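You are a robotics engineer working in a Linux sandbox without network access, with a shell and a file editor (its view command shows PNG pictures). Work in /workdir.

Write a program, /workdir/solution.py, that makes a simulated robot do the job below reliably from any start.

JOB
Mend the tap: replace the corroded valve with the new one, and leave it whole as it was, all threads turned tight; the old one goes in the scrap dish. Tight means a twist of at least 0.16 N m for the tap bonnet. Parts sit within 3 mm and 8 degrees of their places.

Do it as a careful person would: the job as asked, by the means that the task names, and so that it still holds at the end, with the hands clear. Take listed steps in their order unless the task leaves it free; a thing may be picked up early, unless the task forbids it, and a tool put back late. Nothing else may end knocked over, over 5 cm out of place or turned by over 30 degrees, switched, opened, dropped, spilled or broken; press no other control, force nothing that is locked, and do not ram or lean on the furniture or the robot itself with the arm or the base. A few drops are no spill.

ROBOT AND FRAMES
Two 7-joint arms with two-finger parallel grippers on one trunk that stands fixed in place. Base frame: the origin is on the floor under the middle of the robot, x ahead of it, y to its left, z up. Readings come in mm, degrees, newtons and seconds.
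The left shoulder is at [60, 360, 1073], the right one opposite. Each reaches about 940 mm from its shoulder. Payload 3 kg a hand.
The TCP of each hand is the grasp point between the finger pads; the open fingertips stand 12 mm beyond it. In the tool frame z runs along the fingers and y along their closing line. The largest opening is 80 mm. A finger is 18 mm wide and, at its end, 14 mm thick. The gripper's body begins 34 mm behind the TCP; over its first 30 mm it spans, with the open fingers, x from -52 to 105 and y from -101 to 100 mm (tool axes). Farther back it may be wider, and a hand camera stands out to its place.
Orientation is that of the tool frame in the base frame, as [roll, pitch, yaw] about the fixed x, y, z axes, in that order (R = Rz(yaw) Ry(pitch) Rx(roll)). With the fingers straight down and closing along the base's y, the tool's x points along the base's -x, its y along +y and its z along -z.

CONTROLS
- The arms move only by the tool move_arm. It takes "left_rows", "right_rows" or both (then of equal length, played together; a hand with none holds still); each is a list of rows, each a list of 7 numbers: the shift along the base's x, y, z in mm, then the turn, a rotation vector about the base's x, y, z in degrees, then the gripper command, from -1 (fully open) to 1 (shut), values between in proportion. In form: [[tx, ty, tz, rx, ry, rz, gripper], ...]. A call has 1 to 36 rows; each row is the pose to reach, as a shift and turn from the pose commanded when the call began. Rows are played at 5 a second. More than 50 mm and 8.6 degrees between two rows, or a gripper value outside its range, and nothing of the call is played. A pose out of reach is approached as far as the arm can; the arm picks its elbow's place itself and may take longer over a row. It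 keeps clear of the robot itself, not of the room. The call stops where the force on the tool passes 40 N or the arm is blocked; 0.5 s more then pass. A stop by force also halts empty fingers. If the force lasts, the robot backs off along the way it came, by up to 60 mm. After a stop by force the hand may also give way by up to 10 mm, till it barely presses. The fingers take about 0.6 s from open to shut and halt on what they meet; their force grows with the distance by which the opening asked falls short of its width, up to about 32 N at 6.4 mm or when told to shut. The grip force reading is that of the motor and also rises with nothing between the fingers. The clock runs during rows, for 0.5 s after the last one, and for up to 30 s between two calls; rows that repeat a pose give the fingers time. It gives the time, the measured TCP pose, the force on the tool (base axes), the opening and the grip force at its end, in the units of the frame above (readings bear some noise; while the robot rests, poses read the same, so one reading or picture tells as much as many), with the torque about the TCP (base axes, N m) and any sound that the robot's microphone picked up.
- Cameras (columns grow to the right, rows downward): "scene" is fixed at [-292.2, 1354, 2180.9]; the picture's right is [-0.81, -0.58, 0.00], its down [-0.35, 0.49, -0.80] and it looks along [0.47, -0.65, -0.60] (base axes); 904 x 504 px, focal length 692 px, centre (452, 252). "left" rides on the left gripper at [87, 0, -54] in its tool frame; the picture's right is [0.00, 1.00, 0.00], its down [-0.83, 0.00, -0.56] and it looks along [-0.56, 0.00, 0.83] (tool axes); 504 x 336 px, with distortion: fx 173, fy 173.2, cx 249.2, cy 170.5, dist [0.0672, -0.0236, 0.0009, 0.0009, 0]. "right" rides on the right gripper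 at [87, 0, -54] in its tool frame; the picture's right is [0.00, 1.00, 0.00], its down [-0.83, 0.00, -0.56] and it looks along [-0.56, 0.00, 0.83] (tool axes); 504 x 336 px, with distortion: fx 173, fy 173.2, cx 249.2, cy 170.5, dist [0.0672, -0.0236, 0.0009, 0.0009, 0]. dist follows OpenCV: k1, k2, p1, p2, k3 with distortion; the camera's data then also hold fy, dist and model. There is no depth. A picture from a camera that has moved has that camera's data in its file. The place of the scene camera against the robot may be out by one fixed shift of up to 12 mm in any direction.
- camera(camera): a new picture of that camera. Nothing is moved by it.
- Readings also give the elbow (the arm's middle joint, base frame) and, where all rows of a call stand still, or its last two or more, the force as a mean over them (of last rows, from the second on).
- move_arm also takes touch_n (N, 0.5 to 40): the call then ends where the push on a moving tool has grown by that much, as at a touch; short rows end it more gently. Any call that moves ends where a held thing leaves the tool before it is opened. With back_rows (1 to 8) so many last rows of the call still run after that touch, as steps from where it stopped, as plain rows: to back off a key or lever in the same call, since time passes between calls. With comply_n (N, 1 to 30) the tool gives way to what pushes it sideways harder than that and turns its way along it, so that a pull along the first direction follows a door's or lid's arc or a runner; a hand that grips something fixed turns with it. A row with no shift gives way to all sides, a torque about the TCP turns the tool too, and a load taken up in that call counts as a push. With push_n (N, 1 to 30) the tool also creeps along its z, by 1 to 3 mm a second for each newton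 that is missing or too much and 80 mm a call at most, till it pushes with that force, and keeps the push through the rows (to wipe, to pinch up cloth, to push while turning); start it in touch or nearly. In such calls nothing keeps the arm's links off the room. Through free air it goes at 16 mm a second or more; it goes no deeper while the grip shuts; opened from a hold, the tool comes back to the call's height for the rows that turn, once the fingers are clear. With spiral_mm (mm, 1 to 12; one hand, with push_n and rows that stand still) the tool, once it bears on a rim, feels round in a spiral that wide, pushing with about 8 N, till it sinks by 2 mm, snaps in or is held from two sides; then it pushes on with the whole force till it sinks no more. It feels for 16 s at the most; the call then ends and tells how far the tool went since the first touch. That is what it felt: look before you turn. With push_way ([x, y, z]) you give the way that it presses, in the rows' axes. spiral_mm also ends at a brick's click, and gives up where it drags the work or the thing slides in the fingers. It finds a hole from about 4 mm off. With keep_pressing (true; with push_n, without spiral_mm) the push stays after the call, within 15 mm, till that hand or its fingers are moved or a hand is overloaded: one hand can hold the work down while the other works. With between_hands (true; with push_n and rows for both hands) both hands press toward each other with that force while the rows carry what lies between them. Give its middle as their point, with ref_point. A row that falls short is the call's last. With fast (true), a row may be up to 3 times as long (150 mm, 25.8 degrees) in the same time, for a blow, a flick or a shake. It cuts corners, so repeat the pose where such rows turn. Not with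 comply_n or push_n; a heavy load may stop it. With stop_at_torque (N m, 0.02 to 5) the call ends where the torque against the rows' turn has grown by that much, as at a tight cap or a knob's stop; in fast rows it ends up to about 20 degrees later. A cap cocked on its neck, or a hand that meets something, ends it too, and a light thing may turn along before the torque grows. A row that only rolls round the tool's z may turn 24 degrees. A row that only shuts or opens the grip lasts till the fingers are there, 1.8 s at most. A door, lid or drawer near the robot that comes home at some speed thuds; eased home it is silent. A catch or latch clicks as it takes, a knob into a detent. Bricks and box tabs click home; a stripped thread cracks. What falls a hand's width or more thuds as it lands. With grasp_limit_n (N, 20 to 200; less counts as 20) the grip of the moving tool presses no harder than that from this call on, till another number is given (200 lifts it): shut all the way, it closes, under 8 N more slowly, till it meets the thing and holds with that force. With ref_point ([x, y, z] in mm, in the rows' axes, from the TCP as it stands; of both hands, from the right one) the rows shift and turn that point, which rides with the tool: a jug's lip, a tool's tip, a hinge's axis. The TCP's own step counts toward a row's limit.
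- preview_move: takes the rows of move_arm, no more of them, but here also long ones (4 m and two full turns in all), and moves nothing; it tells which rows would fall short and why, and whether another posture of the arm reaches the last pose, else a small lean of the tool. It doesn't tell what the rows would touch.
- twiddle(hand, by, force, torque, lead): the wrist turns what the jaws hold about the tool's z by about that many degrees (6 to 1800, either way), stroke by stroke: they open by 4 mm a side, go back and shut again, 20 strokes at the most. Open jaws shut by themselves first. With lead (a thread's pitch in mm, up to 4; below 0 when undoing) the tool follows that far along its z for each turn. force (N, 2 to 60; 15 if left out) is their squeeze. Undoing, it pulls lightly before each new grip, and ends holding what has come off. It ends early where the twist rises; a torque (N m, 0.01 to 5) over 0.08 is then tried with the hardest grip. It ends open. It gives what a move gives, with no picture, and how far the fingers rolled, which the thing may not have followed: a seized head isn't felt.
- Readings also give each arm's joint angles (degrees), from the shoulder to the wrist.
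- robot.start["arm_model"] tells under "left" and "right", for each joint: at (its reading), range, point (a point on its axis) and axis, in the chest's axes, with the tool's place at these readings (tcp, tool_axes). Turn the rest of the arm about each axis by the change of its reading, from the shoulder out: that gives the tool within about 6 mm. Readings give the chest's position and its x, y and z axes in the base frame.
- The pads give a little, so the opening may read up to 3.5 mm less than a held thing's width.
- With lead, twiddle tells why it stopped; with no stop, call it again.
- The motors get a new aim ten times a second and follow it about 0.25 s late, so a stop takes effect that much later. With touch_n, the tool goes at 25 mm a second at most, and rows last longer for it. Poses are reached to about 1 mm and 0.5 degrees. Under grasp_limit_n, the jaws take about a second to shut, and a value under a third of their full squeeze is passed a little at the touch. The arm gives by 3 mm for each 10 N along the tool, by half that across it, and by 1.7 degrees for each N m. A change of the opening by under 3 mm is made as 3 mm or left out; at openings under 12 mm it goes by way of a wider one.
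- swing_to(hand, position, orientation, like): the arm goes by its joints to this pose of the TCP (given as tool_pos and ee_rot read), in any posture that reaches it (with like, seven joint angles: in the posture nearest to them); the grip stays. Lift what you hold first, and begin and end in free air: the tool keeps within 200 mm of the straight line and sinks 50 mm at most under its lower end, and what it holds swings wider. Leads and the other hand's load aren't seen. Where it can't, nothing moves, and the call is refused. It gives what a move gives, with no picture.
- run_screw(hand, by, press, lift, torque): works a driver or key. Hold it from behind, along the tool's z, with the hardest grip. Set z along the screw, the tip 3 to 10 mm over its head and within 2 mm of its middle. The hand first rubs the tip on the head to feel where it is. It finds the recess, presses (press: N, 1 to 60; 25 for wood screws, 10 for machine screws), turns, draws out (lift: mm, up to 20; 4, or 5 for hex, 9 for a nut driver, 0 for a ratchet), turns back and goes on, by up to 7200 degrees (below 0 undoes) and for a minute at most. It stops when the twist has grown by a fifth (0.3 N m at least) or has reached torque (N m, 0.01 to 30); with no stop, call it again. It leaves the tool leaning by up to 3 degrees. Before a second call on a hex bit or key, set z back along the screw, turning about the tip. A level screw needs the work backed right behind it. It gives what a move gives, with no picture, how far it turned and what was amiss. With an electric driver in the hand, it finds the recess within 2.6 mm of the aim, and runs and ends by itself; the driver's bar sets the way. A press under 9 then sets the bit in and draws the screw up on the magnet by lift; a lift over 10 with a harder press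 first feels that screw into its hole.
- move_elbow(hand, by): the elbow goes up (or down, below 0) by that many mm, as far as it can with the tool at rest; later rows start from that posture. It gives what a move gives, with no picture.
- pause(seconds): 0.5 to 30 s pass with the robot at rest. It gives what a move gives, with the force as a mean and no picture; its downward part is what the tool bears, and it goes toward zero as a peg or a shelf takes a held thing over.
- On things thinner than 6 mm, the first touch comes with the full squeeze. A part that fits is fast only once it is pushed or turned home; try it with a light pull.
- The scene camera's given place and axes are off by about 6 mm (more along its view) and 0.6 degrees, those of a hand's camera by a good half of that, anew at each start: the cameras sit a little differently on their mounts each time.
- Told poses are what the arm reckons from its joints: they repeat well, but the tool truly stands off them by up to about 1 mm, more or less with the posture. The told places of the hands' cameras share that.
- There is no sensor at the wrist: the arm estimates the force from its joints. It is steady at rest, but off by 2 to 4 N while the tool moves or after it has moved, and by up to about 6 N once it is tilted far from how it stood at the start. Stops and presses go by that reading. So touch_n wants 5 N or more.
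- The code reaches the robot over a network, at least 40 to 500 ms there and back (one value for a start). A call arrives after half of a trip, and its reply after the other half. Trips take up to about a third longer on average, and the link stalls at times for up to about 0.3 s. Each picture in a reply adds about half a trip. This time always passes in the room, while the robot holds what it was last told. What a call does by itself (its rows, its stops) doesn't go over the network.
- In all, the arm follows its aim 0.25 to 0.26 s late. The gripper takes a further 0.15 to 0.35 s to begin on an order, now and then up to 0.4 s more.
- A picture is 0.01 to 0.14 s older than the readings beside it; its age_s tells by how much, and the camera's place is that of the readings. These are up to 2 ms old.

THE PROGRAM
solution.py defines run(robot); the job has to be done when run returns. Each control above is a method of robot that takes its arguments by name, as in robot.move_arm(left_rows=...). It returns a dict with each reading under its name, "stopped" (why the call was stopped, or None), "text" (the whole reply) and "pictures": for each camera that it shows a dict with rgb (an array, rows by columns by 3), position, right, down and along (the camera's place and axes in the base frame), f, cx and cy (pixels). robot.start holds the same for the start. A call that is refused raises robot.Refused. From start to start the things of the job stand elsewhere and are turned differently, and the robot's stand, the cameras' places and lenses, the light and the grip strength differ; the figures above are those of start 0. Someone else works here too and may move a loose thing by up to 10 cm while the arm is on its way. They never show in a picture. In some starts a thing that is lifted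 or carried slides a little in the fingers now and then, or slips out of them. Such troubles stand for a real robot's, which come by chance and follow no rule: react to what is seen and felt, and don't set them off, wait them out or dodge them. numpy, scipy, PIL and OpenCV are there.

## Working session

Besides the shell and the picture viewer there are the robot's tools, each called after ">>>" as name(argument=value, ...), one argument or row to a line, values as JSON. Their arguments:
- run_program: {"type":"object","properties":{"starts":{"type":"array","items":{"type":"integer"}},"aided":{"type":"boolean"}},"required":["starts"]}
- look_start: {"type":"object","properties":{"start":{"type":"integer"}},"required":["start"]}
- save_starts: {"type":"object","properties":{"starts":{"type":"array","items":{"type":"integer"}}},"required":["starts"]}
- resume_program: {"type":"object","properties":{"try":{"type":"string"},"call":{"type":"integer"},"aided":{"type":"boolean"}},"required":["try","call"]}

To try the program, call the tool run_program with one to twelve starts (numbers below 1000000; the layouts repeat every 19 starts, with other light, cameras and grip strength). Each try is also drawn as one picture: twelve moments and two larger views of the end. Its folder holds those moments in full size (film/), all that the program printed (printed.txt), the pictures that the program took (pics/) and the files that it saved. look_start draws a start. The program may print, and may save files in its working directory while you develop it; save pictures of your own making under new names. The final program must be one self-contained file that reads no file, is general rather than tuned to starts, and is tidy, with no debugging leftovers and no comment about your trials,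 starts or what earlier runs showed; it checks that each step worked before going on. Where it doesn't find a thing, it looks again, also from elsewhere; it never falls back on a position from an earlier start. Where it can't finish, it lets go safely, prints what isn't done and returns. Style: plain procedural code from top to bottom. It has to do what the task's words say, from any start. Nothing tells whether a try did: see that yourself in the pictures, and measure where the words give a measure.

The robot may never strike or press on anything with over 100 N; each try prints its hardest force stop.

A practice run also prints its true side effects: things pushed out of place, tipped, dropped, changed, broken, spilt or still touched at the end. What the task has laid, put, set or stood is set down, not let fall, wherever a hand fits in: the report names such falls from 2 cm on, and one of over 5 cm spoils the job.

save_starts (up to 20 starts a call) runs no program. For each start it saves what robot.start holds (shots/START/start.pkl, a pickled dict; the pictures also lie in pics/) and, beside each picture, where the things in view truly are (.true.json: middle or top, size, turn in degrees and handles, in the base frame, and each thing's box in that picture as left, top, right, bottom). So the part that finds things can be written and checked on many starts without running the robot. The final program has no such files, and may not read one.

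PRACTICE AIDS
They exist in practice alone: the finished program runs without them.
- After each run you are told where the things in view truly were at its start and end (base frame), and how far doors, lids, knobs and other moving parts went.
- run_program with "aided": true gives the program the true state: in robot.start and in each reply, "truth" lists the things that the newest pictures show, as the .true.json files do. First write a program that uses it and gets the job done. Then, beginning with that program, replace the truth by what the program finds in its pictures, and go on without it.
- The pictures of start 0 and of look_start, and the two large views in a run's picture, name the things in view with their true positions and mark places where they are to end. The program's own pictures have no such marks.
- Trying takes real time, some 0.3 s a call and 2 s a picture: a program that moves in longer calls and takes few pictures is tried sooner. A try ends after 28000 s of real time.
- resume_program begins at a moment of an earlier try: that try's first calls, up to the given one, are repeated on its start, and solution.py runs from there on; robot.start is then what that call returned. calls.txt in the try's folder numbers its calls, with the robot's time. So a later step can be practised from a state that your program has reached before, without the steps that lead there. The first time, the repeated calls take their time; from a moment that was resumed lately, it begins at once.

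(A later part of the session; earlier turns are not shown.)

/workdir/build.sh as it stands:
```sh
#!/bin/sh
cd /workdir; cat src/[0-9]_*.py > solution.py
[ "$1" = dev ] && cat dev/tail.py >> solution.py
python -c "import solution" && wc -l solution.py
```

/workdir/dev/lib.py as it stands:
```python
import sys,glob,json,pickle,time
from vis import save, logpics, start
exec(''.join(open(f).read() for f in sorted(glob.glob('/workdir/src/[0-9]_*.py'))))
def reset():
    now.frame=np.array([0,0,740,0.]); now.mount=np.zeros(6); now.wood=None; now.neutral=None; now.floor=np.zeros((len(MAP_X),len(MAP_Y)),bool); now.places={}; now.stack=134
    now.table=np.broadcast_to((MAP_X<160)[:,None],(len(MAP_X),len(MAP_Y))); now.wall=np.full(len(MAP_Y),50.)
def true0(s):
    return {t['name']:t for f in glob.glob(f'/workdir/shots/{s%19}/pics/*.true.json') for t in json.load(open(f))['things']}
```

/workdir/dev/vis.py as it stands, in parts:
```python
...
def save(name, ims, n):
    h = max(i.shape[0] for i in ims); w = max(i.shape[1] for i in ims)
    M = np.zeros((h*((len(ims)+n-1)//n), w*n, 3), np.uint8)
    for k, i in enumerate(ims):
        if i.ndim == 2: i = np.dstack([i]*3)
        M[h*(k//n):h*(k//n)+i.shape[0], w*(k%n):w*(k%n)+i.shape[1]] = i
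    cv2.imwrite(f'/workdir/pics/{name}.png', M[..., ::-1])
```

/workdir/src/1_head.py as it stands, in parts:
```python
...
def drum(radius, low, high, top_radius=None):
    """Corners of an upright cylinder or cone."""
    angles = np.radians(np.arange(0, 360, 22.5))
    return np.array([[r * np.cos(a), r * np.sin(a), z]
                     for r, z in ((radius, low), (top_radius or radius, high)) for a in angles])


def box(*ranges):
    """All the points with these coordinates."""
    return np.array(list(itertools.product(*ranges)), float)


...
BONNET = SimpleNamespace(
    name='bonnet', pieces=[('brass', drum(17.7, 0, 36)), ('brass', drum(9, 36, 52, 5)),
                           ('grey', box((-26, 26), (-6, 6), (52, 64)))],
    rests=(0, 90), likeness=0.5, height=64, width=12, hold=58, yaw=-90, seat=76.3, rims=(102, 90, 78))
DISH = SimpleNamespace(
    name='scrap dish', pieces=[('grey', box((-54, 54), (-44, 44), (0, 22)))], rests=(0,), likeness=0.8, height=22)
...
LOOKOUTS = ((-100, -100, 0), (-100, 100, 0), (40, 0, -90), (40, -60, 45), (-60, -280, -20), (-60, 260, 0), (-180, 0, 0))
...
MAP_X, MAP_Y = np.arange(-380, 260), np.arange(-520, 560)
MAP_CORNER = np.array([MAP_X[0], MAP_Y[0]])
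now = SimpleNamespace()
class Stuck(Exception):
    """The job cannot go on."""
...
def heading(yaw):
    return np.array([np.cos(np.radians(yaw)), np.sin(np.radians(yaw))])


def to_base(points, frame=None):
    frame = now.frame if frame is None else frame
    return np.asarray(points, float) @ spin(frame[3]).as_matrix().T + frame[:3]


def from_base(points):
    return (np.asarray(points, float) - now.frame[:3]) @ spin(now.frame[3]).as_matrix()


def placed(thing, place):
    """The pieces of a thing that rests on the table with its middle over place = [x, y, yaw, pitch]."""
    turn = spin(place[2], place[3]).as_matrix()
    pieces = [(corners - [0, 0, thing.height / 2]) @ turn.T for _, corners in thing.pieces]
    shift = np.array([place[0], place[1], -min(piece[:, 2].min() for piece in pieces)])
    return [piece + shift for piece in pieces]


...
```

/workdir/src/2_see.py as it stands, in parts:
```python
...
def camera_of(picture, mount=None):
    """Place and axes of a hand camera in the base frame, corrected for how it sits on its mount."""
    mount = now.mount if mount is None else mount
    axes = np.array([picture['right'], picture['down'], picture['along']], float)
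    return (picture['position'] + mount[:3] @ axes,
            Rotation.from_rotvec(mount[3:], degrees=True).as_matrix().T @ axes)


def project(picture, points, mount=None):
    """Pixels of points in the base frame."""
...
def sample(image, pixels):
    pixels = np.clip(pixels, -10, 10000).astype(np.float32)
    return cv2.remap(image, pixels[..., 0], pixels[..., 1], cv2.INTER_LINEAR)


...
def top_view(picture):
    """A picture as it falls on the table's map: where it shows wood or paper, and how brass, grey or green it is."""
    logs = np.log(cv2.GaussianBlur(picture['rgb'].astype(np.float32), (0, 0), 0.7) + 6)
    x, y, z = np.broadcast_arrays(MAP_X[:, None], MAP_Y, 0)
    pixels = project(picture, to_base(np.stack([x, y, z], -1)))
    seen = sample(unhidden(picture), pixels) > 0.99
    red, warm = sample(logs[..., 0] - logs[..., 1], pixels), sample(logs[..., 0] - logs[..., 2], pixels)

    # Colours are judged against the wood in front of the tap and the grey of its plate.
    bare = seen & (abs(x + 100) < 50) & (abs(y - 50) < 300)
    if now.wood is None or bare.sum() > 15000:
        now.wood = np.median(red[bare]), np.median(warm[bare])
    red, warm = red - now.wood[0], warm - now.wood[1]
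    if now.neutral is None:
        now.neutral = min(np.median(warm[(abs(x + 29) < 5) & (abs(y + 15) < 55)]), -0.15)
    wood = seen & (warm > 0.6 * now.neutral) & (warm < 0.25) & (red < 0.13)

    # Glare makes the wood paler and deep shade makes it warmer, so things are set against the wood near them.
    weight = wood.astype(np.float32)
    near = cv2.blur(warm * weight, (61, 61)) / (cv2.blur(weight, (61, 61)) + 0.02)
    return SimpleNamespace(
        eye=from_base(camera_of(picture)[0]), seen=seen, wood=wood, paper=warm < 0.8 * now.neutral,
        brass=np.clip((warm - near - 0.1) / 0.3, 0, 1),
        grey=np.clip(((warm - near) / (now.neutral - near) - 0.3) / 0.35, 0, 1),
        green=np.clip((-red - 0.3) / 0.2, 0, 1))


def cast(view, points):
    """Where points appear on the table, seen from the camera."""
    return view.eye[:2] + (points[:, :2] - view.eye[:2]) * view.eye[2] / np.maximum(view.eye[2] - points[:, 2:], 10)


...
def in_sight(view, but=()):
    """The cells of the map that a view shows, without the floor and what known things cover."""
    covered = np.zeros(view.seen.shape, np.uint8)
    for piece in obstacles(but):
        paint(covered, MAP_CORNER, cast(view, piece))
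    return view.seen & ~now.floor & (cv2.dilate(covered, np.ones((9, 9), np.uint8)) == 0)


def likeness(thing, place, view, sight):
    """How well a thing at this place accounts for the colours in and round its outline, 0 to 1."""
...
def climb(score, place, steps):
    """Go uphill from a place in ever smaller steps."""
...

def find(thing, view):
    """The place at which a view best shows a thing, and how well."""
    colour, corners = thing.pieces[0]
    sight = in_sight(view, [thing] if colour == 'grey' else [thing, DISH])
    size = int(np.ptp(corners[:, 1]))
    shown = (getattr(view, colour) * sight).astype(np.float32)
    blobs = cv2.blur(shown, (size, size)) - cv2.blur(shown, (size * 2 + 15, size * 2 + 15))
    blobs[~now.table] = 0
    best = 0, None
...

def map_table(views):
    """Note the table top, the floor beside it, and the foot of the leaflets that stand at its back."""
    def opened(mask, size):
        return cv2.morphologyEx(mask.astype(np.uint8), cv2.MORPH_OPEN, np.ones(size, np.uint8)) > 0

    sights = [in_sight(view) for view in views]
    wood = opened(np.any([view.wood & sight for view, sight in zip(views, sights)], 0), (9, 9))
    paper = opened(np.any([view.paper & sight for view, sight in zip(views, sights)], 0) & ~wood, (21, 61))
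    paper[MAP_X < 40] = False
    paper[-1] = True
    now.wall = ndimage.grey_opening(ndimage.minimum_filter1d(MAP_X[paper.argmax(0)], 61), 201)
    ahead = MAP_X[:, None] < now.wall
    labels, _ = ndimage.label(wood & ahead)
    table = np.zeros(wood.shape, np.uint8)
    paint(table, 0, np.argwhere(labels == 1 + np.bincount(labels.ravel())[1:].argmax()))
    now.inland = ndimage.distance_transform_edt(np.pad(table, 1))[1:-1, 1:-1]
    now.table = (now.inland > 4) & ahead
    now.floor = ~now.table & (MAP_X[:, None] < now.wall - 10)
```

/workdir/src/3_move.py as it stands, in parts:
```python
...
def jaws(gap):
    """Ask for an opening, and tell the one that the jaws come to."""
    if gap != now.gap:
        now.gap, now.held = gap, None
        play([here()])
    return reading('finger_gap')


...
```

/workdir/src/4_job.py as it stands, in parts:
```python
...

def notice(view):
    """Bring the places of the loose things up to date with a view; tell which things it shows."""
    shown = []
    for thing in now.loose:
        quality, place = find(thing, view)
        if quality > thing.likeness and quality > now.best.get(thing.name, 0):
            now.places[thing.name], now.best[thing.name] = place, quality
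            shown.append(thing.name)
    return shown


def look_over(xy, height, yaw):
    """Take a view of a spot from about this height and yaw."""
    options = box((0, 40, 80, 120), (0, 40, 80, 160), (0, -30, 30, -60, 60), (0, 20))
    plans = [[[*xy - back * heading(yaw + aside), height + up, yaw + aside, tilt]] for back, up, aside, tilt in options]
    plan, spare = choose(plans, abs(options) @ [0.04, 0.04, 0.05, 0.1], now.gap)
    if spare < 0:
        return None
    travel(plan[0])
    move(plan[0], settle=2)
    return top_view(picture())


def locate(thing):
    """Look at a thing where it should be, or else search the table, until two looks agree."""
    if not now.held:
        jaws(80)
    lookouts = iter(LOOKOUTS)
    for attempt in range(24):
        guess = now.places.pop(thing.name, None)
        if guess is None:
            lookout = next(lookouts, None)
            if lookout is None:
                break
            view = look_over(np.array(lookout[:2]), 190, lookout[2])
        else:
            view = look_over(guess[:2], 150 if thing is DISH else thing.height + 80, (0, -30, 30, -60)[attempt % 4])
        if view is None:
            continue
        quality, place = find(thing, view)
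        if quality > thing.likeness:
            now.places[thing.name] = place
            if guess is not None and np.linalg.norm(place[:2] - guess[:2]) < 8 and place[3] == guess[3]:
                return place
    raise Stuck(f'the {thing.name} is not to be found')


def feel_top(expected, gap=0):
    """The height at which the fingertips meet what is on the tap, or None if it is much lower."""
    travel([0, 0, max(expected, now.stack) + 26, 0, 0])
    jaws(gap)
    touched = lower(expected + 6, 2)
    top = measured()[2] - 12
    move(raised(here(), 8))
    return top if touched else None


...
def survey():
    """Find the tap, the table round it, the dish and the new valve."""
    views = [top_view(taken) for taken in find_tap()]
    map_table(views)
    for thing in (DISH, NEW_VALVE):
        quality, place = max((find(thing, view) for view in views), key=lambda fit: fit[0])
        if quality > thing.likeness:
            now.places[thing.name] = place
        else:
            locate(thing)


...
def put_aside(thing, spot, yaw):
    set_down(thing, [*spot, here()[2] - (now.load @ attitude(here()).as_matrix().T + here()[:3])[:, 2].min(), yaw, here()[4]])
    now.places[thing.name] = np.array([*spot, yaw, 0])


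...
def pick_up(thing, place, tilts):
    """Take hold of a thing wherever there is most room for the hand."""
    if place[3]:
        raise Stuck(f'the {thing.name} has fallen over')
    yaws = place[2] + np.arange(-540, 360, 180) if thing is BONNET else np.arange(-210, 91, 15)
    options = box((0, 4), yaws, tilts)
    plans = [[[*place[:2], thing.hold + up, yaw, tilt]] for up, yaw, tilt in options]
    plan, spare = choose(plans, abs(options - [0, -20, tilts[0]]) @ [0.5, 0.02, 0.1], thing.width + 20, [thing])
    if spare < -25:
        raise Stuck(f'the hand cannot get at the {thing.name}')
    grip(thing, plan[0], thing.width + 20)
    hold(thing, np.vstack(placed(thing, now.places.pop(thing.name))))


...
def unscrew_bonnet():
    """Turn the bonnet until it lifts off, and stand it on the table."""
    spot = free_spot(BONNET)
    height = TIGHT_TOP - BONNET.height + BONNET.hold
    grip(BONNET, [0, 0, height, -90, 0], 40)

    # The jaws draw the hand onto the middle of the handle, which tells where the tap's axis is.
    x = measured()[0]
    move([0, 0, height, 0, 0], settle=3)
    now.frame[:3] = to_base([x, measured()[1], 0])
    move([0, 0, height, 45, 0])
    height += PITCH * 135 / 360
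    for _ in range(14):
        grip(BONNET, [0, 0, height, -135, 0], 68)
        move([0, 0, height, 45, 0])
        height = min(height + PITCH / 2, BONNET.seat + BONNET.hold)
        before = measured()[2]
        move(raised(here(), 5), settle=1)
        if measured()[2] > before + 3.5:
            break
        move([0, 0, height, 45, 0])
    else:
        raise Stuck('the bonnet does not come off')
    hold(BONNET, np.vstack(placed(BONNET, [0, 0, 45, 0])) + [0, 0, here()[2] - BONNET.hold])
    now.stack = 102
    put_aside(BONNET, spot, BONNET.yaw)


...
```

>>> run_program(
  starts=[0,3,4],
  aided=true,
)

```text
start 0: the program ran to its end; ended at 312 s after 223 calls; force stops 0; side effects: none; picture: runs/019_start0/film.png
truly, at the start (base frame, mm): new valve middle [651.0, 87.0, 762.0], turned -177.0 degrees; tap bonnet middle [730.0, 140.0, 842.0], turned -90.0 degrees; scrap top [684.0, -100.0, 744.0], turned -83.0 degrees; scrap dish middle [684.0, -100.0, 751.0], turned -83.0 degrees
truly, at the end (base frame, mm): new valve middle [730.0, 139.0, 820.0], turned 153.0 degrees; guide bush middle [731.0, 140.0, 820.0], turned -90.0 degrees; tap bonnet middle [630.0, 220.0, 772.0], turned -90.0 degrees; corroded valve middle [685.0, -100.0, 766.0], turned -105.0 degrees; scrap top [684.0, -100.0, 744.0], turned -83.0 degrees; tap leaflet middle [872.0, 36.0, 873.0], turned -91.0 degrees; scrap dish middle [684.0, -100.0, 751.0], turned -83.0 degrees; siphon leaflet middle [921.0, 490.0, 873.0], turned 90.0 degrees
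Stopped: the bonnet has fallen over. Not done: put on the bonnet; screw the bonnet tight.

start 3: the program ran to its end; ended at 462 s after 308 calls; force stops 0; side effects: none; picture: runs/019_start3/film.png
truly, at the start (base frame, mm): new valve middle [451.0, 114.0, 762.0], turned 153.0 degrees; tap bonnet middle [380.0, 90.0, 842.0], turned -90.0 degrees; scrap top [410.0, -180.0, 744.0], turned -90.0 degrees; tap leaflet middle [587.0, -23.0, 873.0], turned -87.0 degrees; siphon leaflet middle [571.0, 440.0, 873.0], turned 90.0 degrees; siphon flask middle [770.0, -160.0, 823.0], turned -90.0 degrees; scrap dish middle [410.0, -180.0, 751.0], turned -90.0 degrees; parts holder middle [770.0, -78.0, 768.0], turned 90.0 degrees; siphon foot middle [770.0, 190.0, 768.0], turned 90.0 degrees; ring arm middle [760.0, 424.0, 746.0], turned 90.0 degrees
truly, at the end (base frame, mm): new valve middle [381.0, 90.0, 820.0], turned 166.0 degrees; guide bush middle [380.0, 90.0, 820.0], turned -90.0 degrees; tap bonnet middle [380.0, 90.0, 842.0], turned -92.0 degrees; corroded valve middle [401.0, -180.0, 766.0], turned -120.0 degrees; scrap top [410.0, -180.0, 744.0], turned -90.0 degrees; tap leaflet middle [587.0, -23.0, 873.0], turned -87.0 degrees; scrap dish middle [410.0, -180.0, 751.0], turned -90.0 degrees; siphon leaflet middle [571.0, 440.0, 873.0], turned 90.0 degrees
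The tap is mended.

start 4: the program ran to its end; ended at 305 s after 219 calls; force stops 0; side effects: none; picture: runs/019_start4/film.png
truly, at the start (base frame, mm): new valve middle [628.0, -58.0, 762.0], turned 116.0 degrees; tap bonnet middle [686.0, 78.0, 842.0], turned -135.0 degrees; scrap top [454.0, -57.0, 744.0], turned -4.0 degrees; tap leaflet middle [701.0, -180.0, 873.0], turned -137.0 degrees; siphon flask middle [785.0, -375.0, 823.0], turned -135.0 degrees; scrap dish middle [454.0, -57.0, 751.0], turned -4.0 degrees
truly, at the end (base frame, mm): new valve middle [686.0, 77.0, 820.0], turned 130.0 degrees; guide bush middle [686.0, 77.0, 820.0], turned -94.0 degrees; tap bonnet middle [672.0, 205.0, 772.0], turned -135.0 degrees; corroded valve middle [455.0, -57.0, 766.0], turned -150.0 degrees; scrap top [454.0, -57.0, 744.0], turned -5.0 degrees; tap leaflet middle [701.0, -180.0, 873.0], turned -137.0 degrees; scrap dish middle [454.0, -57.0, 751.0], turned -5.0 degrees; siphon leaflet middle [1069.0, 190.0, 873.0], turned 45.0 degrees
Stopped: the bonnet has fallen over. Not done: put on the bonnet; screw the bonnet tight.
```

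```bash
cd /workdir && grep -E "^ *[0-9.]+ +[<>!]" runs/019_start0/trace.txt | grep -v -E "calibrate|> grip|> let_go" | cut -c1-150 | tail -n +16; grep -E "find " runs/019_start3/trace.txt runs/019_start4/trace.txt | grep -v dish | cut -c1-150
```

```text
  24.9  < find new valve view = (0.89 [-85.7 -64.4 241.5 97.0]) (0.0s)
  24.9 > unscrew_bonnet 
  24.9   < choose list354 arr 70 (bonnet) = ([-100.0 80.0 58.0 -90.0 0.0 -100.0 80.0 58.0 -60.0 0.0] 19.00) (0.1s)
  24.9  < free_spot bonnet = [-100.0 80.0] (0.1s)
 136.9  > put_aside bonnet [-100.0 80.0] -90
 136.9   > set_down bonnet (-100.00 80.00 58.00 -90 0.00)
 148.7 > take_out_bush 
 148.7   < choose list354 arr 70 (guide bush) = ([-20.0 220.0 22.5 -90.0 0.0 -20.0 220.0 22.5 -60.0 0.0] 16.00) (0.1s)
 148.7  < free_spot guide bush = [-20.0 220.0] (0.2s)
 148.7  > take_from_tap guide bush (0 0 93.50 0 0) 71
 160.4  > put_aside guide bush [-20.0 220.0] 0
 160.4   > set_down guide bush (-20.00 220.00 22.50 0 0.00)
 170.3 > scrap_old_valve 
 170.3  > pose_in_dish [-46.9 -246.6 98.5 0.0] (20 30 10 0)
 170.3   < choose list324 arr 32 (scrap dish corroded valve) = ([-46.9 -246.6 44.0 -15.0 20.0] 56.02) (0.0s)
 170.3  < pose_in_dish  = [-46.9 -246.6 44.0 -15.0 20.0] (0.0s)
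 170.3  < choose (((0 0 98 0 20.00)) ((0 0 98 -30 20.00)) ((0 0 98 30 20.00)) ((0 0 98 -60 20.00)) ((0 0 98 60 20.00))) [0.0 3.0 3.0 6.0 6.0] 60 = ([0
 170.3  > take_from_tap corroded valve [0.0 0.0 98.0 0.0 20.0] 58
 179.3  > locate scrap dish
 179.3   > look_over [-46.9 -246.6] 150 0
 179.3    < choose list160 arr 0 = ([-46.9 -246.6 150.0 0.0 0.0] 65.87) (0.0s)
 184.6   < look_over  = view (0.1s)
 184.6   < find scrap dish view = (0.95 [-45.2 -239.2 97.0 0.0]) (0.0s)
 184.6  < locate  = [-45.2 -239.2 97.0 0.0] (0.1s)
 184.6  > pose_in_dish [-45.2 -239.2 97.0 0.0] (20.00)
 184.6   < choose list81 arr 32 (scrap dish corroded valve) = ([-45.2 -239.2 44.0 -15.0 20.0] 52.35) (0.0s)
 184.6  < pose_in_dish  = [-45.2 -239.2 44.0 -15.0 20.0] (0.0s)
 184.6  > set_down corroded valve [-45.2 -239.2 44.0 -15.0 20.0]
 193.0  > locate corroded valve
 194.5   > look_over [-45.2 -239.2] 124 0
 194.5    < choose list160 arr 80 = ([-45.2 -239.2 124.0 0.0 0.0] 57.66) (0.0s)
 198.2   < look_over  = view (0.1s)
 198.2   < find corroded valve view = (0.66 [-45.3 -239.5 0.0 0.0]) (0.0s)
 198.2  < locate  = [-45.3 -239.5 0.0 0.0] (0.1s)
 198.2 > attempt fit new valve
 198.2  > fit new valve
 198.2   > fetch new valve
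 198.2    > locate new valve
 198.2     > look_over [-85.7 -64.4] 124 0
 198.2      < choose list160 arr 80 = ([-85.7 -64.4 124.0 0.0 0.0] 55.45) (0.0s)
 201.3     < look_over  = view (0.1s)
 201.3     < find new valve view = (0.72 [-80.1 -52.9 0.0 0.0]) (0.1s)
 201.3     > look_over [-80.1 -52.9] 124 -30
 201.3      < choose list160 arr 80 = ([-80.1 -52.9 124.0 -30.0 0.0] 34.00) (0.0s)
 204.2     < look_over  = view (0.1s)
 204.2     < find new valve view = (0.68 [-80.8 -51.8 0.0 0.0]) (0.0s)
 204.2    < locate  = [-80.8 -51.8 0.0 0.0] (0.3s)
 204.2    < choose list38 [8.5 6.5 7.8 5.8 7.2 5.2 6.5 4.5 5.8 4.2] 34 (new valve) = ([-80.8 -51.8 36.0 -180.0 0.0 -80.8 -51.8 36.0 -165.0 0.0] 4.00) 
 204.2     < choose list354 arr 70 (new valve) = ([-140.0 -80.0 36.0 -90.0 0.0 -140.0 -80.0 36.0 -60.0 0.0] 26.00) (0.2s)
 204.2    < free_spot new valve = [-140.0 -80.0] (0.2s)
 204.2    > pick_up new valve [-80.8 -51.8 0.0 0.0] (0 10 -10 20 -20 30 -30)
 204.2     < choose list294 arr 28 (new valve) = ([-80.8 -51.8 36.0 30.0 20.0] 17.94) (0.0s)
 214.8    > put_aside new valve [-140.0 -80.0] 0
 214.8     > set_down new valve (-140.00 -80.00 36.00 0 20.00)
 221.9    > locate new valve
 223.3     > look_over [-140.0 -80.0] 124 0
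 223.3      < choose list160 arr 80 = ([-140.0 -80.0 124.0 0.0 0.0] 80.00) (0.0s)
 227.0     < look_over  = view (0.1s)
 227.0     < find new valve view = (0.71 [-140.8 -79.6 0.0 0.0]) (0.0s)
 227.0    < locate  = [-140.8 -79.6 0.0 0.0] (0.1s)
 227.0    < choose list38 [8.5 6.5 7.8 5.8 7.2 5.2 6.5 4.5 5.8 4.2] 34 (new valve) = ([-140.8 -79.6 36.0 -90.0 0.0 -140.8 -79.6 36.0 -75.0 0.0] 24.57)
 227.0    > centre new valve [-140.8 -79.6 36.0 -90.0 0.0] [-140.8 -79.6 36.0 0.0 0.0]
 242.2   > put_in new valve
 251.3   < put_in  = True (0.0s)
 253.4   > feel_top 102 0
 258.9   < feel_top  = 101.90 (0.0s)
 258.9 > attempt fit guide bush
 258.9  > fit guide bush
 258.9   > fetch guide bush
 258.9    > locate guide bush
 260.5     > look_over [-20.0 220.0] 99 0
 260.5      < choose list160 arr 80 = ([-20.0 220.0 99.0 0.0 0.0] 60.00) (0.0s)
 265.2     < look_over  = view (0.1s)
 265.2     < find guide bush view = (0.87 [-19.7 221.4 0.0 0.0]) (0.0s)
 265.2    < locate  = [-19.7 221.4 0.0 0.0] (0.1s)
 265.2    < choose list38 [8.5 6.5 7.8 5.8 7.2 5.2 6.5 4.5 5.8 4.2] 50 (guide bush) = ([-19.7 221.4 22.5 -90.0 0.0 -19.7 221.4 22.5 -75.0 0.0] 15.18) 
 265.2    > centre guide bush [-19.7 221.4 22.5 -90.0 0.0] [-19.7 221.4 22.5 0.0 0.0]
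 281.6   > put_in guide bush
 292.7   < put_in  = True (0.0s)
 294.9   > feel_top 90 14
 301.6   < feel_top  = 90.00 (0.0s)
 301.6 > attempt fit bonnet
 301.6  > fit bonnet
 301.6   > fetch bonnet
 301.6    > locate bonnet
 303.2     > look_over [-100.0 80.0] 144 0
 303.2      < choose list160 arr 80 = ([-100.0 80.0 144.0 0.0 0.0] 66.00) (0.0s)
 306.8     < look_over  = view (0.1s)
 306.8     < find bonnet view = (0.59 [-95.4 79.9 0.0 90.0]) (0.0s)
 306.8     > look_over [-95.4 79.9] 144 -30
 306.8      < choose list160 arr 80 = ([-95.4 79.9 144.0 -30.0 0.0] 59.00) (0.0s)
 309.7     < look_over  = view (0.1s)
 309.7     < find bonnet view = (0.61 [-95.3 78.3 342.0 90.0]) (0.0s)
 309.7    < locate  = [-95.3 78.3 342.0 90.0] (0.2s)
 309.7    < choose list10 [6.3 4.3 3.1 3.7 9.7 11.7 17.7 19.7 25.7 27.7] 70 (bonnet) = ([-95.3 78.3 58.0 -108.0 0.0 -95.3 78.3 58.0 -93.0 0.0] 12.89) 
 309.7     < choose list354 arr 70 (bonnet) = ([-100.0 60.0 58.0 -90.0 0.0 -100.0 60.0 58.0 -60.0 0.0] 19.00) (0.1s)
 309.7    < free_spot bonnet = [-100.0 60.0] (0.1s)
 309.7    > pick_up bonnet [-95.3 78.3 342.0 90.0] (0 10 -10 20 -20 30 -30)
 309.7    ! pick_up Stuck('the bonnet has fallen over')
 309.7   ! fetch Stuck('the bonnet has fallen over')
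 309.7  ! fit Stuck('the bonnet has fallen over')
 309.7 ! attempt Stuck('the bonnet has fallen over')
runs/019_start3/trace.txt:  29.6  < find new valve view = (0.36 [-201.1 80.7 88.5 97.0]) (0.0s)
runs/019_start3/trace.txt:  29.6  < find new valve view = (0.25 [-94.4 5.9 0.0 0.0]) (0.0s)
runs/019_start3/trace.txt:  29.6  < find new valve view = (0 None) (0.0s)
runs/019_start3/trace.txt:  29.6  < find new valve view = (0 None) (0.0s)
runs/019_start3/trace.txt:  29.6  < find new valve view = (0.69 [71.4 23.6 0.0 0.0]) (0.0s)
runs/019_start3/trace.txt: 192.9   < find corroded valve view = (0.76 [24.7 -269.5 0.0 0.0]) (0.0s)
runs/019_start3/trace.txt: 196.5     < find new valve view = (0.82 [85.8 24.4 0.0 97.0]) (0.0s)
runs/019_start3/trace.txt: 199.2     < find new valve view = (0.87 [70.0 25.3 0.0 0.0]) (0.0s)
runs/019_start3/trace.txt: 203.6     < find new valve view = (0.66 [71.2 24.9 0.0 0.0]) (0.0s)
runs/019_start3/trace.txt: 228.1     < find new valve view = (0.72 [-120.0 -300.0 0.0 0.0]) (0.0s)
runs/019_start3/trace.txt: 265.4     < find guide bush view = (0.77 [-138.7 -39.6 0.0 0.0]) (0.0s)
runs/019_start3/trace.txt: 305.1     < find bonnet view = (0.57 [-78.7 -140.1 83.0 0.0]) (0.0s)
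runs/019_start4/trace.txt:  25.6  < find new valve view = (0.61 [53.8 -136.9 0.0 0.0]) (0.0s)
runs/019_start4/trace.txt:  25.6  < find new valve view = (0.83 [55.2 -137.2 0.0 0.0]) (0.0s)
runs/019_start4/trace.txt:  25.6  < find new valve view = (0.86 [53.8 -136.2 0.0 0.0]) (0.0s)
runs/019_start4/trace.txt:  25.6  < find new valve view = (0.89 [55.2 -136.8 0.0 0.0]) (0.0s)
runs/019_start4/trace.txt:  25.6  < find new valve view = (0.45 [-47.8 6.6 270.0 97.0]) (0.1s)
runs/019_start4/trace.txt: 194.0   < find corroded valve view = (0.74 [-67.2 -257.5 0.0 0.0]) (0.0s)
runs/019_start4/trace.txt: 197.7     < find new valve view = (0.69 [53.0 -136.5 0.0 0.0]) (0.0s)
runs/019_start4/trace.txt: 220.2     < find new valve view = (0.73 [-139.2 -79.5 0.0 0.0]) (0.0s)
runs/019_start4/trace.txt: 258.6     < find guide bush view = (0.84 [-19.0 220.1 0.0 0.0]) (0.0s)
runs/019_start4/trace.txt: 300.6     < find bonnet view = (0.60 [-96.5 81.8 0.0 90.0]) (0.0s)
runs/019_start4/trace.txt: 303.3     < find bonnet view = (0.64 [-98.0 79.8 343.5 90.0]) (0.0s)
```

View /workdir/runs/019_start3/film.png

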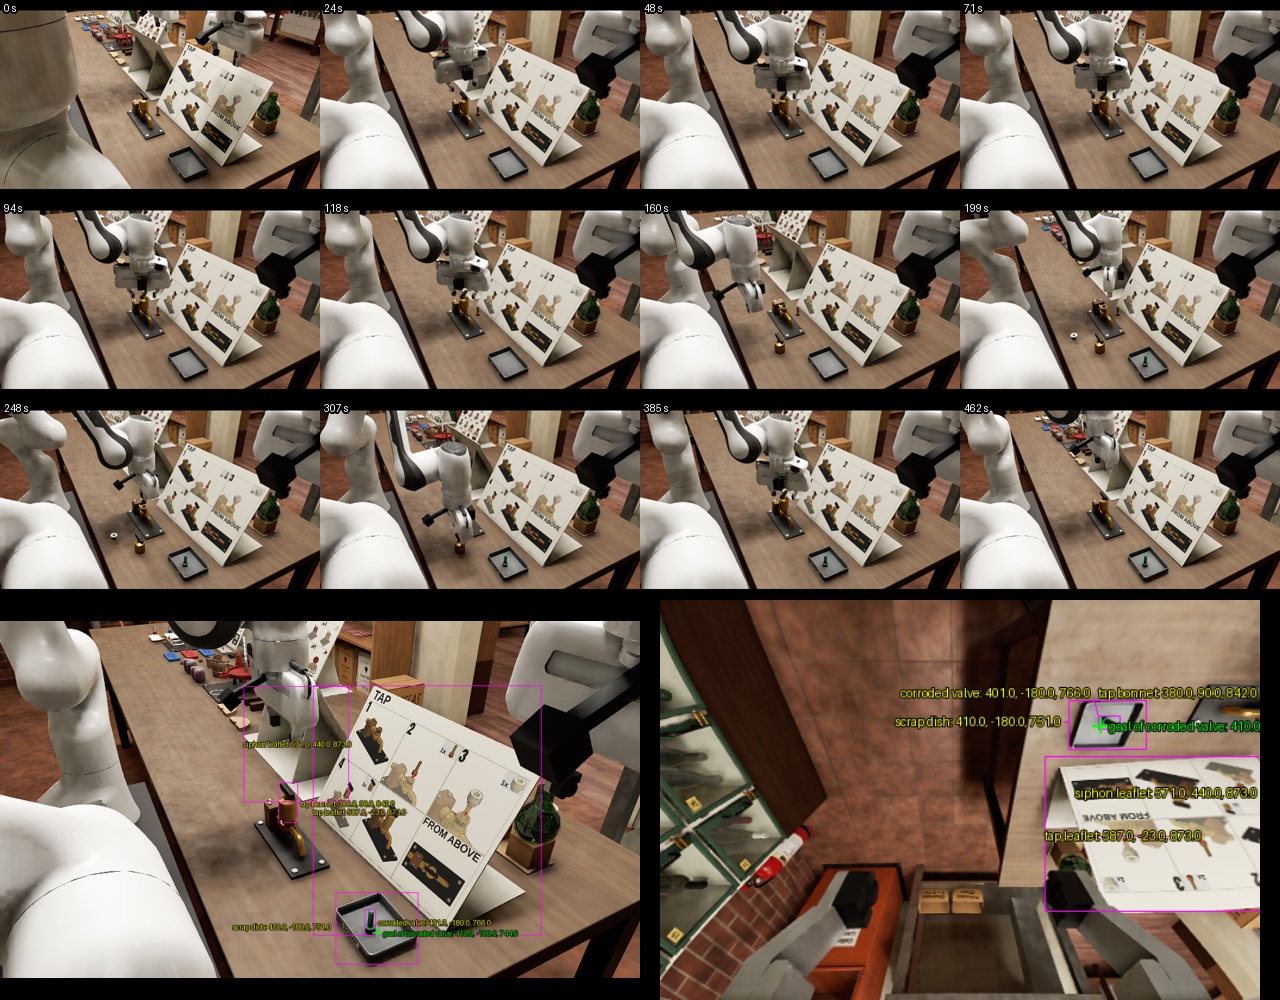

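```bash
cd /workdir && cat >> dev/lib.py <<'EOF'
def load(run):
    L=pickle.load(open(f'/workdir/runs/{run}/log.pkl','rb'))
    cams=[r for t,r in L if t=='cam']; maps=L[-1][1]
    return cams,maps
def restore(cam,maps):
    reset()
    for a,b in cam['state'].items(): setattr(now,a,dict(b) if isinstance(b,dict) else b)
    for a,b in maps.items():
        if b is not None: setattr(now,a,b)
    return dict(cam['pictures']['left'],open=cam['state']['gap']==80)
def truth_of(cam,name):
    for t in cam.get('truth') or []:
        if t['name']==name and 'centre' in t: return t
NAMES={'bonnet':'tap bonnet'}
EOF
cat > dev/u1.py <<'EOF'
from lib import *
ims=[]
for run in ('019_start0','019_start3','019_start4'):
    cams,maps=load(run); cam=cams[-1]; p=restore(cam,maps); v=top_view(p)
    t=truth_of(cam,'tap bonnet'); c=from_base(t['centre']); place=[c[0],c[1],t['yaw']-now.frame[3],0]
    print(likeness(BONNET,place,v,in_sight(v,[BONNET,DISH])))
    x,y,z=np.broadcast_arrays(MAP_X[:,None],MAP_Y,0); rgb=sample(p['rgb'],project(p,to_base(np.stack([x,y,z],-1))))
    i,j=(cast(v,c[None])[0]-MAP_CORNER).astype(int); w=np.s_[i-60:i+60,j-60:j+60]
    col=(np.dstack([v.brass,v.green,v.grey])*255).astype(np.uint8)
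    for im in (rgb,col):
        im=cv2.resize(im[w],None,fx=3,fy=3)
        for piece in placed(BONNET,place):
            o=(cast(v,piece)-MAP_CORNER-[i-60,j-60]+.5)*3
            cv2.polylines(im,[cv2.convexHull(o[:,::-1].astype(np.int32))],True,(0,255,0),1)
        ims.append(im[::-1,::-1])
save('a',ims[::2]+ims[1::2],3)
EOF
cd dev && python u1.py
```

```text
0.5144019321366939
0.5749129533099546
0.48579824665961113
```

View /workdir/pics/a.png

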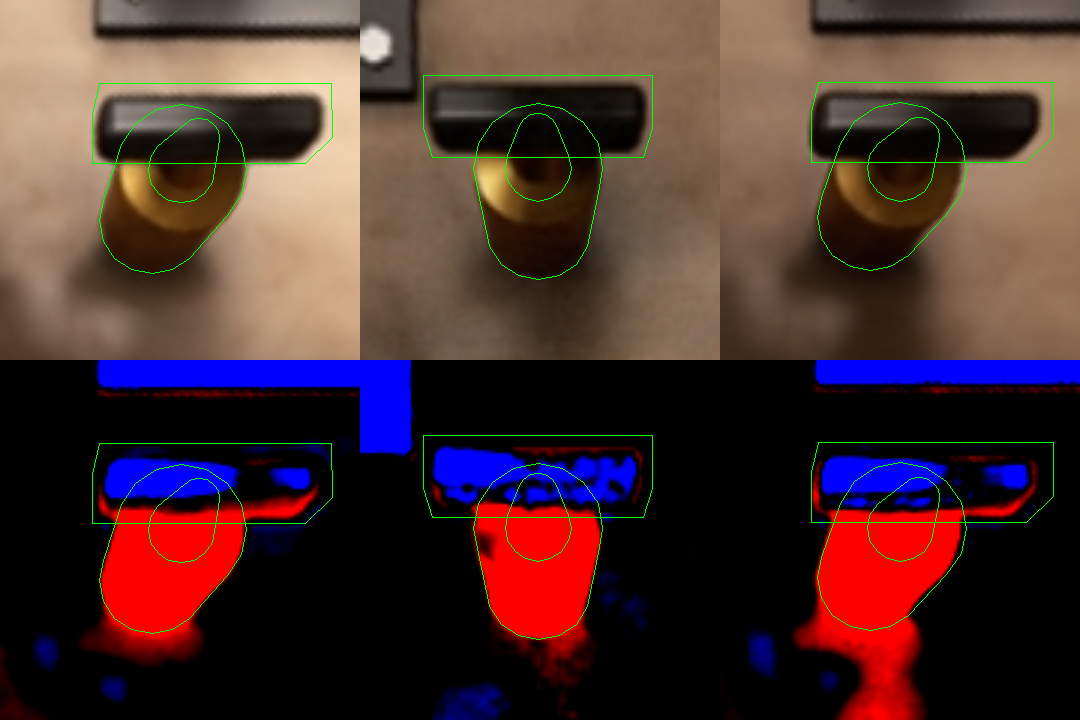

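```bash
cd /workdir && cat > dev/u2.py <<'EOF'
from lib import *
ims=[]
for run,k,name in (('019_start0',-1,'tap bonnet'),('019_start3',-1,'tap bonnet'),('019_start4',-1,'tap bonnet'),('019_start0',7,'new valve'),('019_start0',-3,'guide bush'),('019_start3',-2,'guide bush')):
    cams,maps=load(run); cam=cams[k]; p=restore(cam,maps); v=top_view(p)
    t=truth_of(cam,name); c=from_base(t['centre'])
    x,y,z=np.broadcast_arrays(MAP_X[:,None],MAP_Y,0); px=project(p,to_base(np.stack([x,y,z],-1))); rgb=sample(p['rgb'],px)
    logs=sample(np.log(cv2.GaussianBlur(p['rgb'].astype(np.float32),(0,0),.7)+6),px)
    i,j=(cast(v,c[None])[0]-MAP_CORNER).astype(int); w=np.s_[i-60:i+50,j-45:j+45]
    warm=(logs[...,0]-logs[...,2])[w]; L=logs[...,0][w]; red=(logs[...,0]-logs[...,1])[w]
    sc=np.zeros((220,180,3),np.uint8)
    for a,b,cc in zip((L-np.median(L)).ravel(),(warm-np.median(warm)).ravel(),rgb[w].reshape(-1,3)):
        sc[int(np.clip(160-b*100,0,219)),int(np.clip(130+a*50,0,179))]=np.clip(cc.astype(int)*2+30,0,255)
    sc[160,::5]=255; sc[110,::5]=255; sc[60,::5]=255; sc[::5,130]=255; sc[::5,80]=255; sc[::5,30]=255
    ims.append([cv2.resize(rgb[w],None,fx=2,fy=2)[::-1,::-1],cv2.resize(np.clip((warm-np.median(warm))*170+90,0,255).astype(np.uint8),None,fx=2,fy=2)[::-1,::-1],sc])
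save('a',[i[k] for k in range(3) for i in ims],6)
EOF
cd dev && python u2.py
```

```text
(no output)
```

View /workdir/pics/a.png

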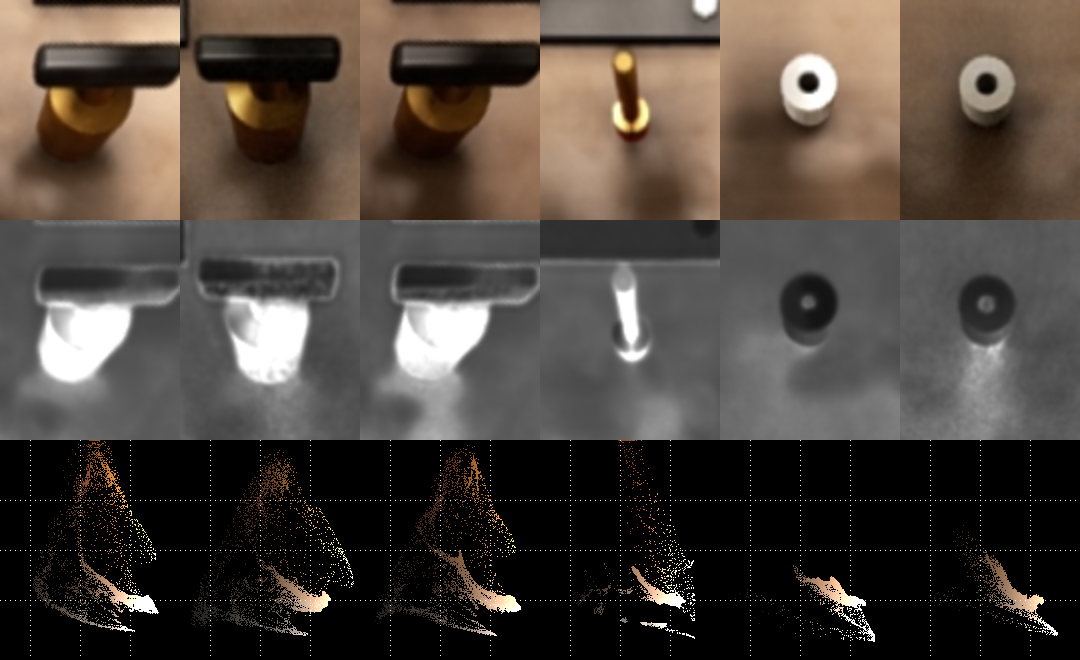

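```bash
cd /workdir && python - <<'EOF'
s=open('src/2_see.py').read()
a=s.index("    # Glare makes the wood paler"); b=s.index("def cast(")
s=s[:a]+'''    # Glare makes the wood paler and shade makes it warmer, so things are set against the wood near them.
    weight, light = wood.astype(np.float32), sample(logs[..., 0], pixels)
    light -= np.median(light[wood])
    near, near_light = (cv2.blur(image * weight, (61, 61)) / (cv2.blur(weight, (61, 61)) + 0.02)
                        for image in (warm, light))
    warmer, shade = warm - near, np.maximum(near_light - light, 0)
    return SimpleNamespace(
        eye=from_base(camera_of(picture)[0]), seen=seen, wood=wood, paper=warm < 0.8 * now.neutral,
        brass=np.clip((warmer - 0.4 * shade - 0.08) / 0.25, 0, 1),
        grey=np.clip(np.maximum((warmer / np.minimum(now.neutral - near, -0.1) - 0.3) / 0.35,
                                (shade - warmer - 0.8) / 0.4), 0, 1),
        green=np.clip((-red - 0.3) / 0.2, 0, 1))


'''+s[b:]
a=s.index("def find(thing"); b=s.index("def map_table(")
s=s[:a]+'''def find(thing, views):
    """How well the views agree on a place for a thing, and that place."""
    colour, corners = thing.pieces[0]
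    sights = [in_sight(view, [thing] if colour == 'grey' else [thing, DISH]) for view in views]

    def score(place):
        return np.prod([likeness(thing, place, *pair) for pair in zip(views, sights)]) ** (1 / len(views))

    size, middle, eye = int(np.ptp(corners[:, 1])), corners[:, 2].mean(), views[0].eye
    shown = (getattr(views[0], colour) * sights[0]).astype(np.float32)
    blobs = cv2.blur(shown, (size, size)) - cv2.blur(shown, (size * 2 + 15, size * 2 + 15))
    blobs[~now.table] = 0
    best = 0, None
    for _ in range(4):
        cell = np.array(np.unravel_index(blobs.argmax(), blobs.shape))
        if blobs[tuple(cell)] < 0.12:
            break
        cv2.circle(blobs, (int(cell[1]), int(cell[0])), size + 15, 0, -1)
        xy = eye[:2] + (cell + MAP_CORNER - eye[:2]) * (1 - middle / eye[2])
        for pitch in thing.rests:
            yaws = range(0, 360, 30) if pitch else range(0, 180, 20) if thing in (BONNET, DISH) else (0,)
            offset = thing.height / 2 - middle if pitch else 0
            start = max(([*xy + offset * heading(yaw), yaw, pitch] for yaw in yaws), key=score)
            fit = climb(score, start, [4, 4, 12 * (len(yaws) > 1), 0])
            if fit[0] > best[0] and now.table[tuple(np.round(fit[1][:2]).astype(int) - MAP_CORNER)]:
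                best = fit
    return best


'''+s[b:]
open('src/2_see.py','w').write(s)
h=open('src/1_head.py').read()
h=h.replace("('grey', box((-26, 26), (-6, 6), (52, 64)))]","('grey', drum(6, -25.5, 25.5)[:, [0, 2, 1]] + [0, 0, 58])]")
open('src/1_head.py','w').write(h)
j=open('src/4_job.py').read()
a=j.index("def notice("); b=j.index("def look_over(")
j=j[:a]+j[b:]
a=j.index("def locate("); b=j.index("def feel_top(")
j=j[:a]+'''def locate(thing):
    """Look at a thing where it should be, or else search the table, until two views agree on its place."""
    if not now.held:
        jaws(80)
    lookouts, sides, views = list(LOOKOUTS), itertools.cycle((10, -50, 40, -20, -80)), []
    for _ in range(24):
        guess = now.places.pop(thing.name, None)
        if guess is not None:
            view = look_over(guess[:2], 150 if thing is DISH else thing.height + 75, next(sides))
        elif lookouts:
            x, y, yaw = lookouts.pop(0)
            view = look_over(np.array([x, y]), 190, yaw)
        else:
            break
        quality, place = find(thing, [view]) if view else (0, None)
        if quality < thing.likeness:
            views = []
            continue
        now.places[thing.name] = place
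        if views:
            quality, place = find(thing, [view, views[-1]])
            if quality > thing.likeness:
                now.places[thing.name] = place
                return place
        if guess is not None:
            views.append(view)
    raise Stuck(f'the {thing.name} is not to be found')


'''+j[b:]
j=j.replace("(find(thing, view) for view in views)","(find(thing, [view]) for view in views)")
j=j.replace("now.places[thing.name] = np.array([*spot, yaw, 0])","now.places[thing.name] = np.array([*spot, yaw + 90, 0])")
j=j.replace("place[2] + np.arange(-540, 360, 180)","place[2] + np.arange(-450, 360, 180)")
j=j.replace("placed(BONNET, [0, 0, 45, 0])","placed(BONNET, [0, 0, 135, 0])")
open('src/4_job.py','w').write(j)
EOF
cd dev && python u1.py; cd .. && ./build.sh dev
```

```text
0.4695893263539904
0.44581905443645675
0.44465172706816875
962 solution.py
```

```bash
cd /workdir/dev && sed -i "s/t\['yaw'\]-now.frame\[3\],0\]/t['yaw']-now.frame[3]+90,0]/" u1.py && python u1.py
```

```text
0.8264357528827676
0.845255764745503
0.8120101562699505
```

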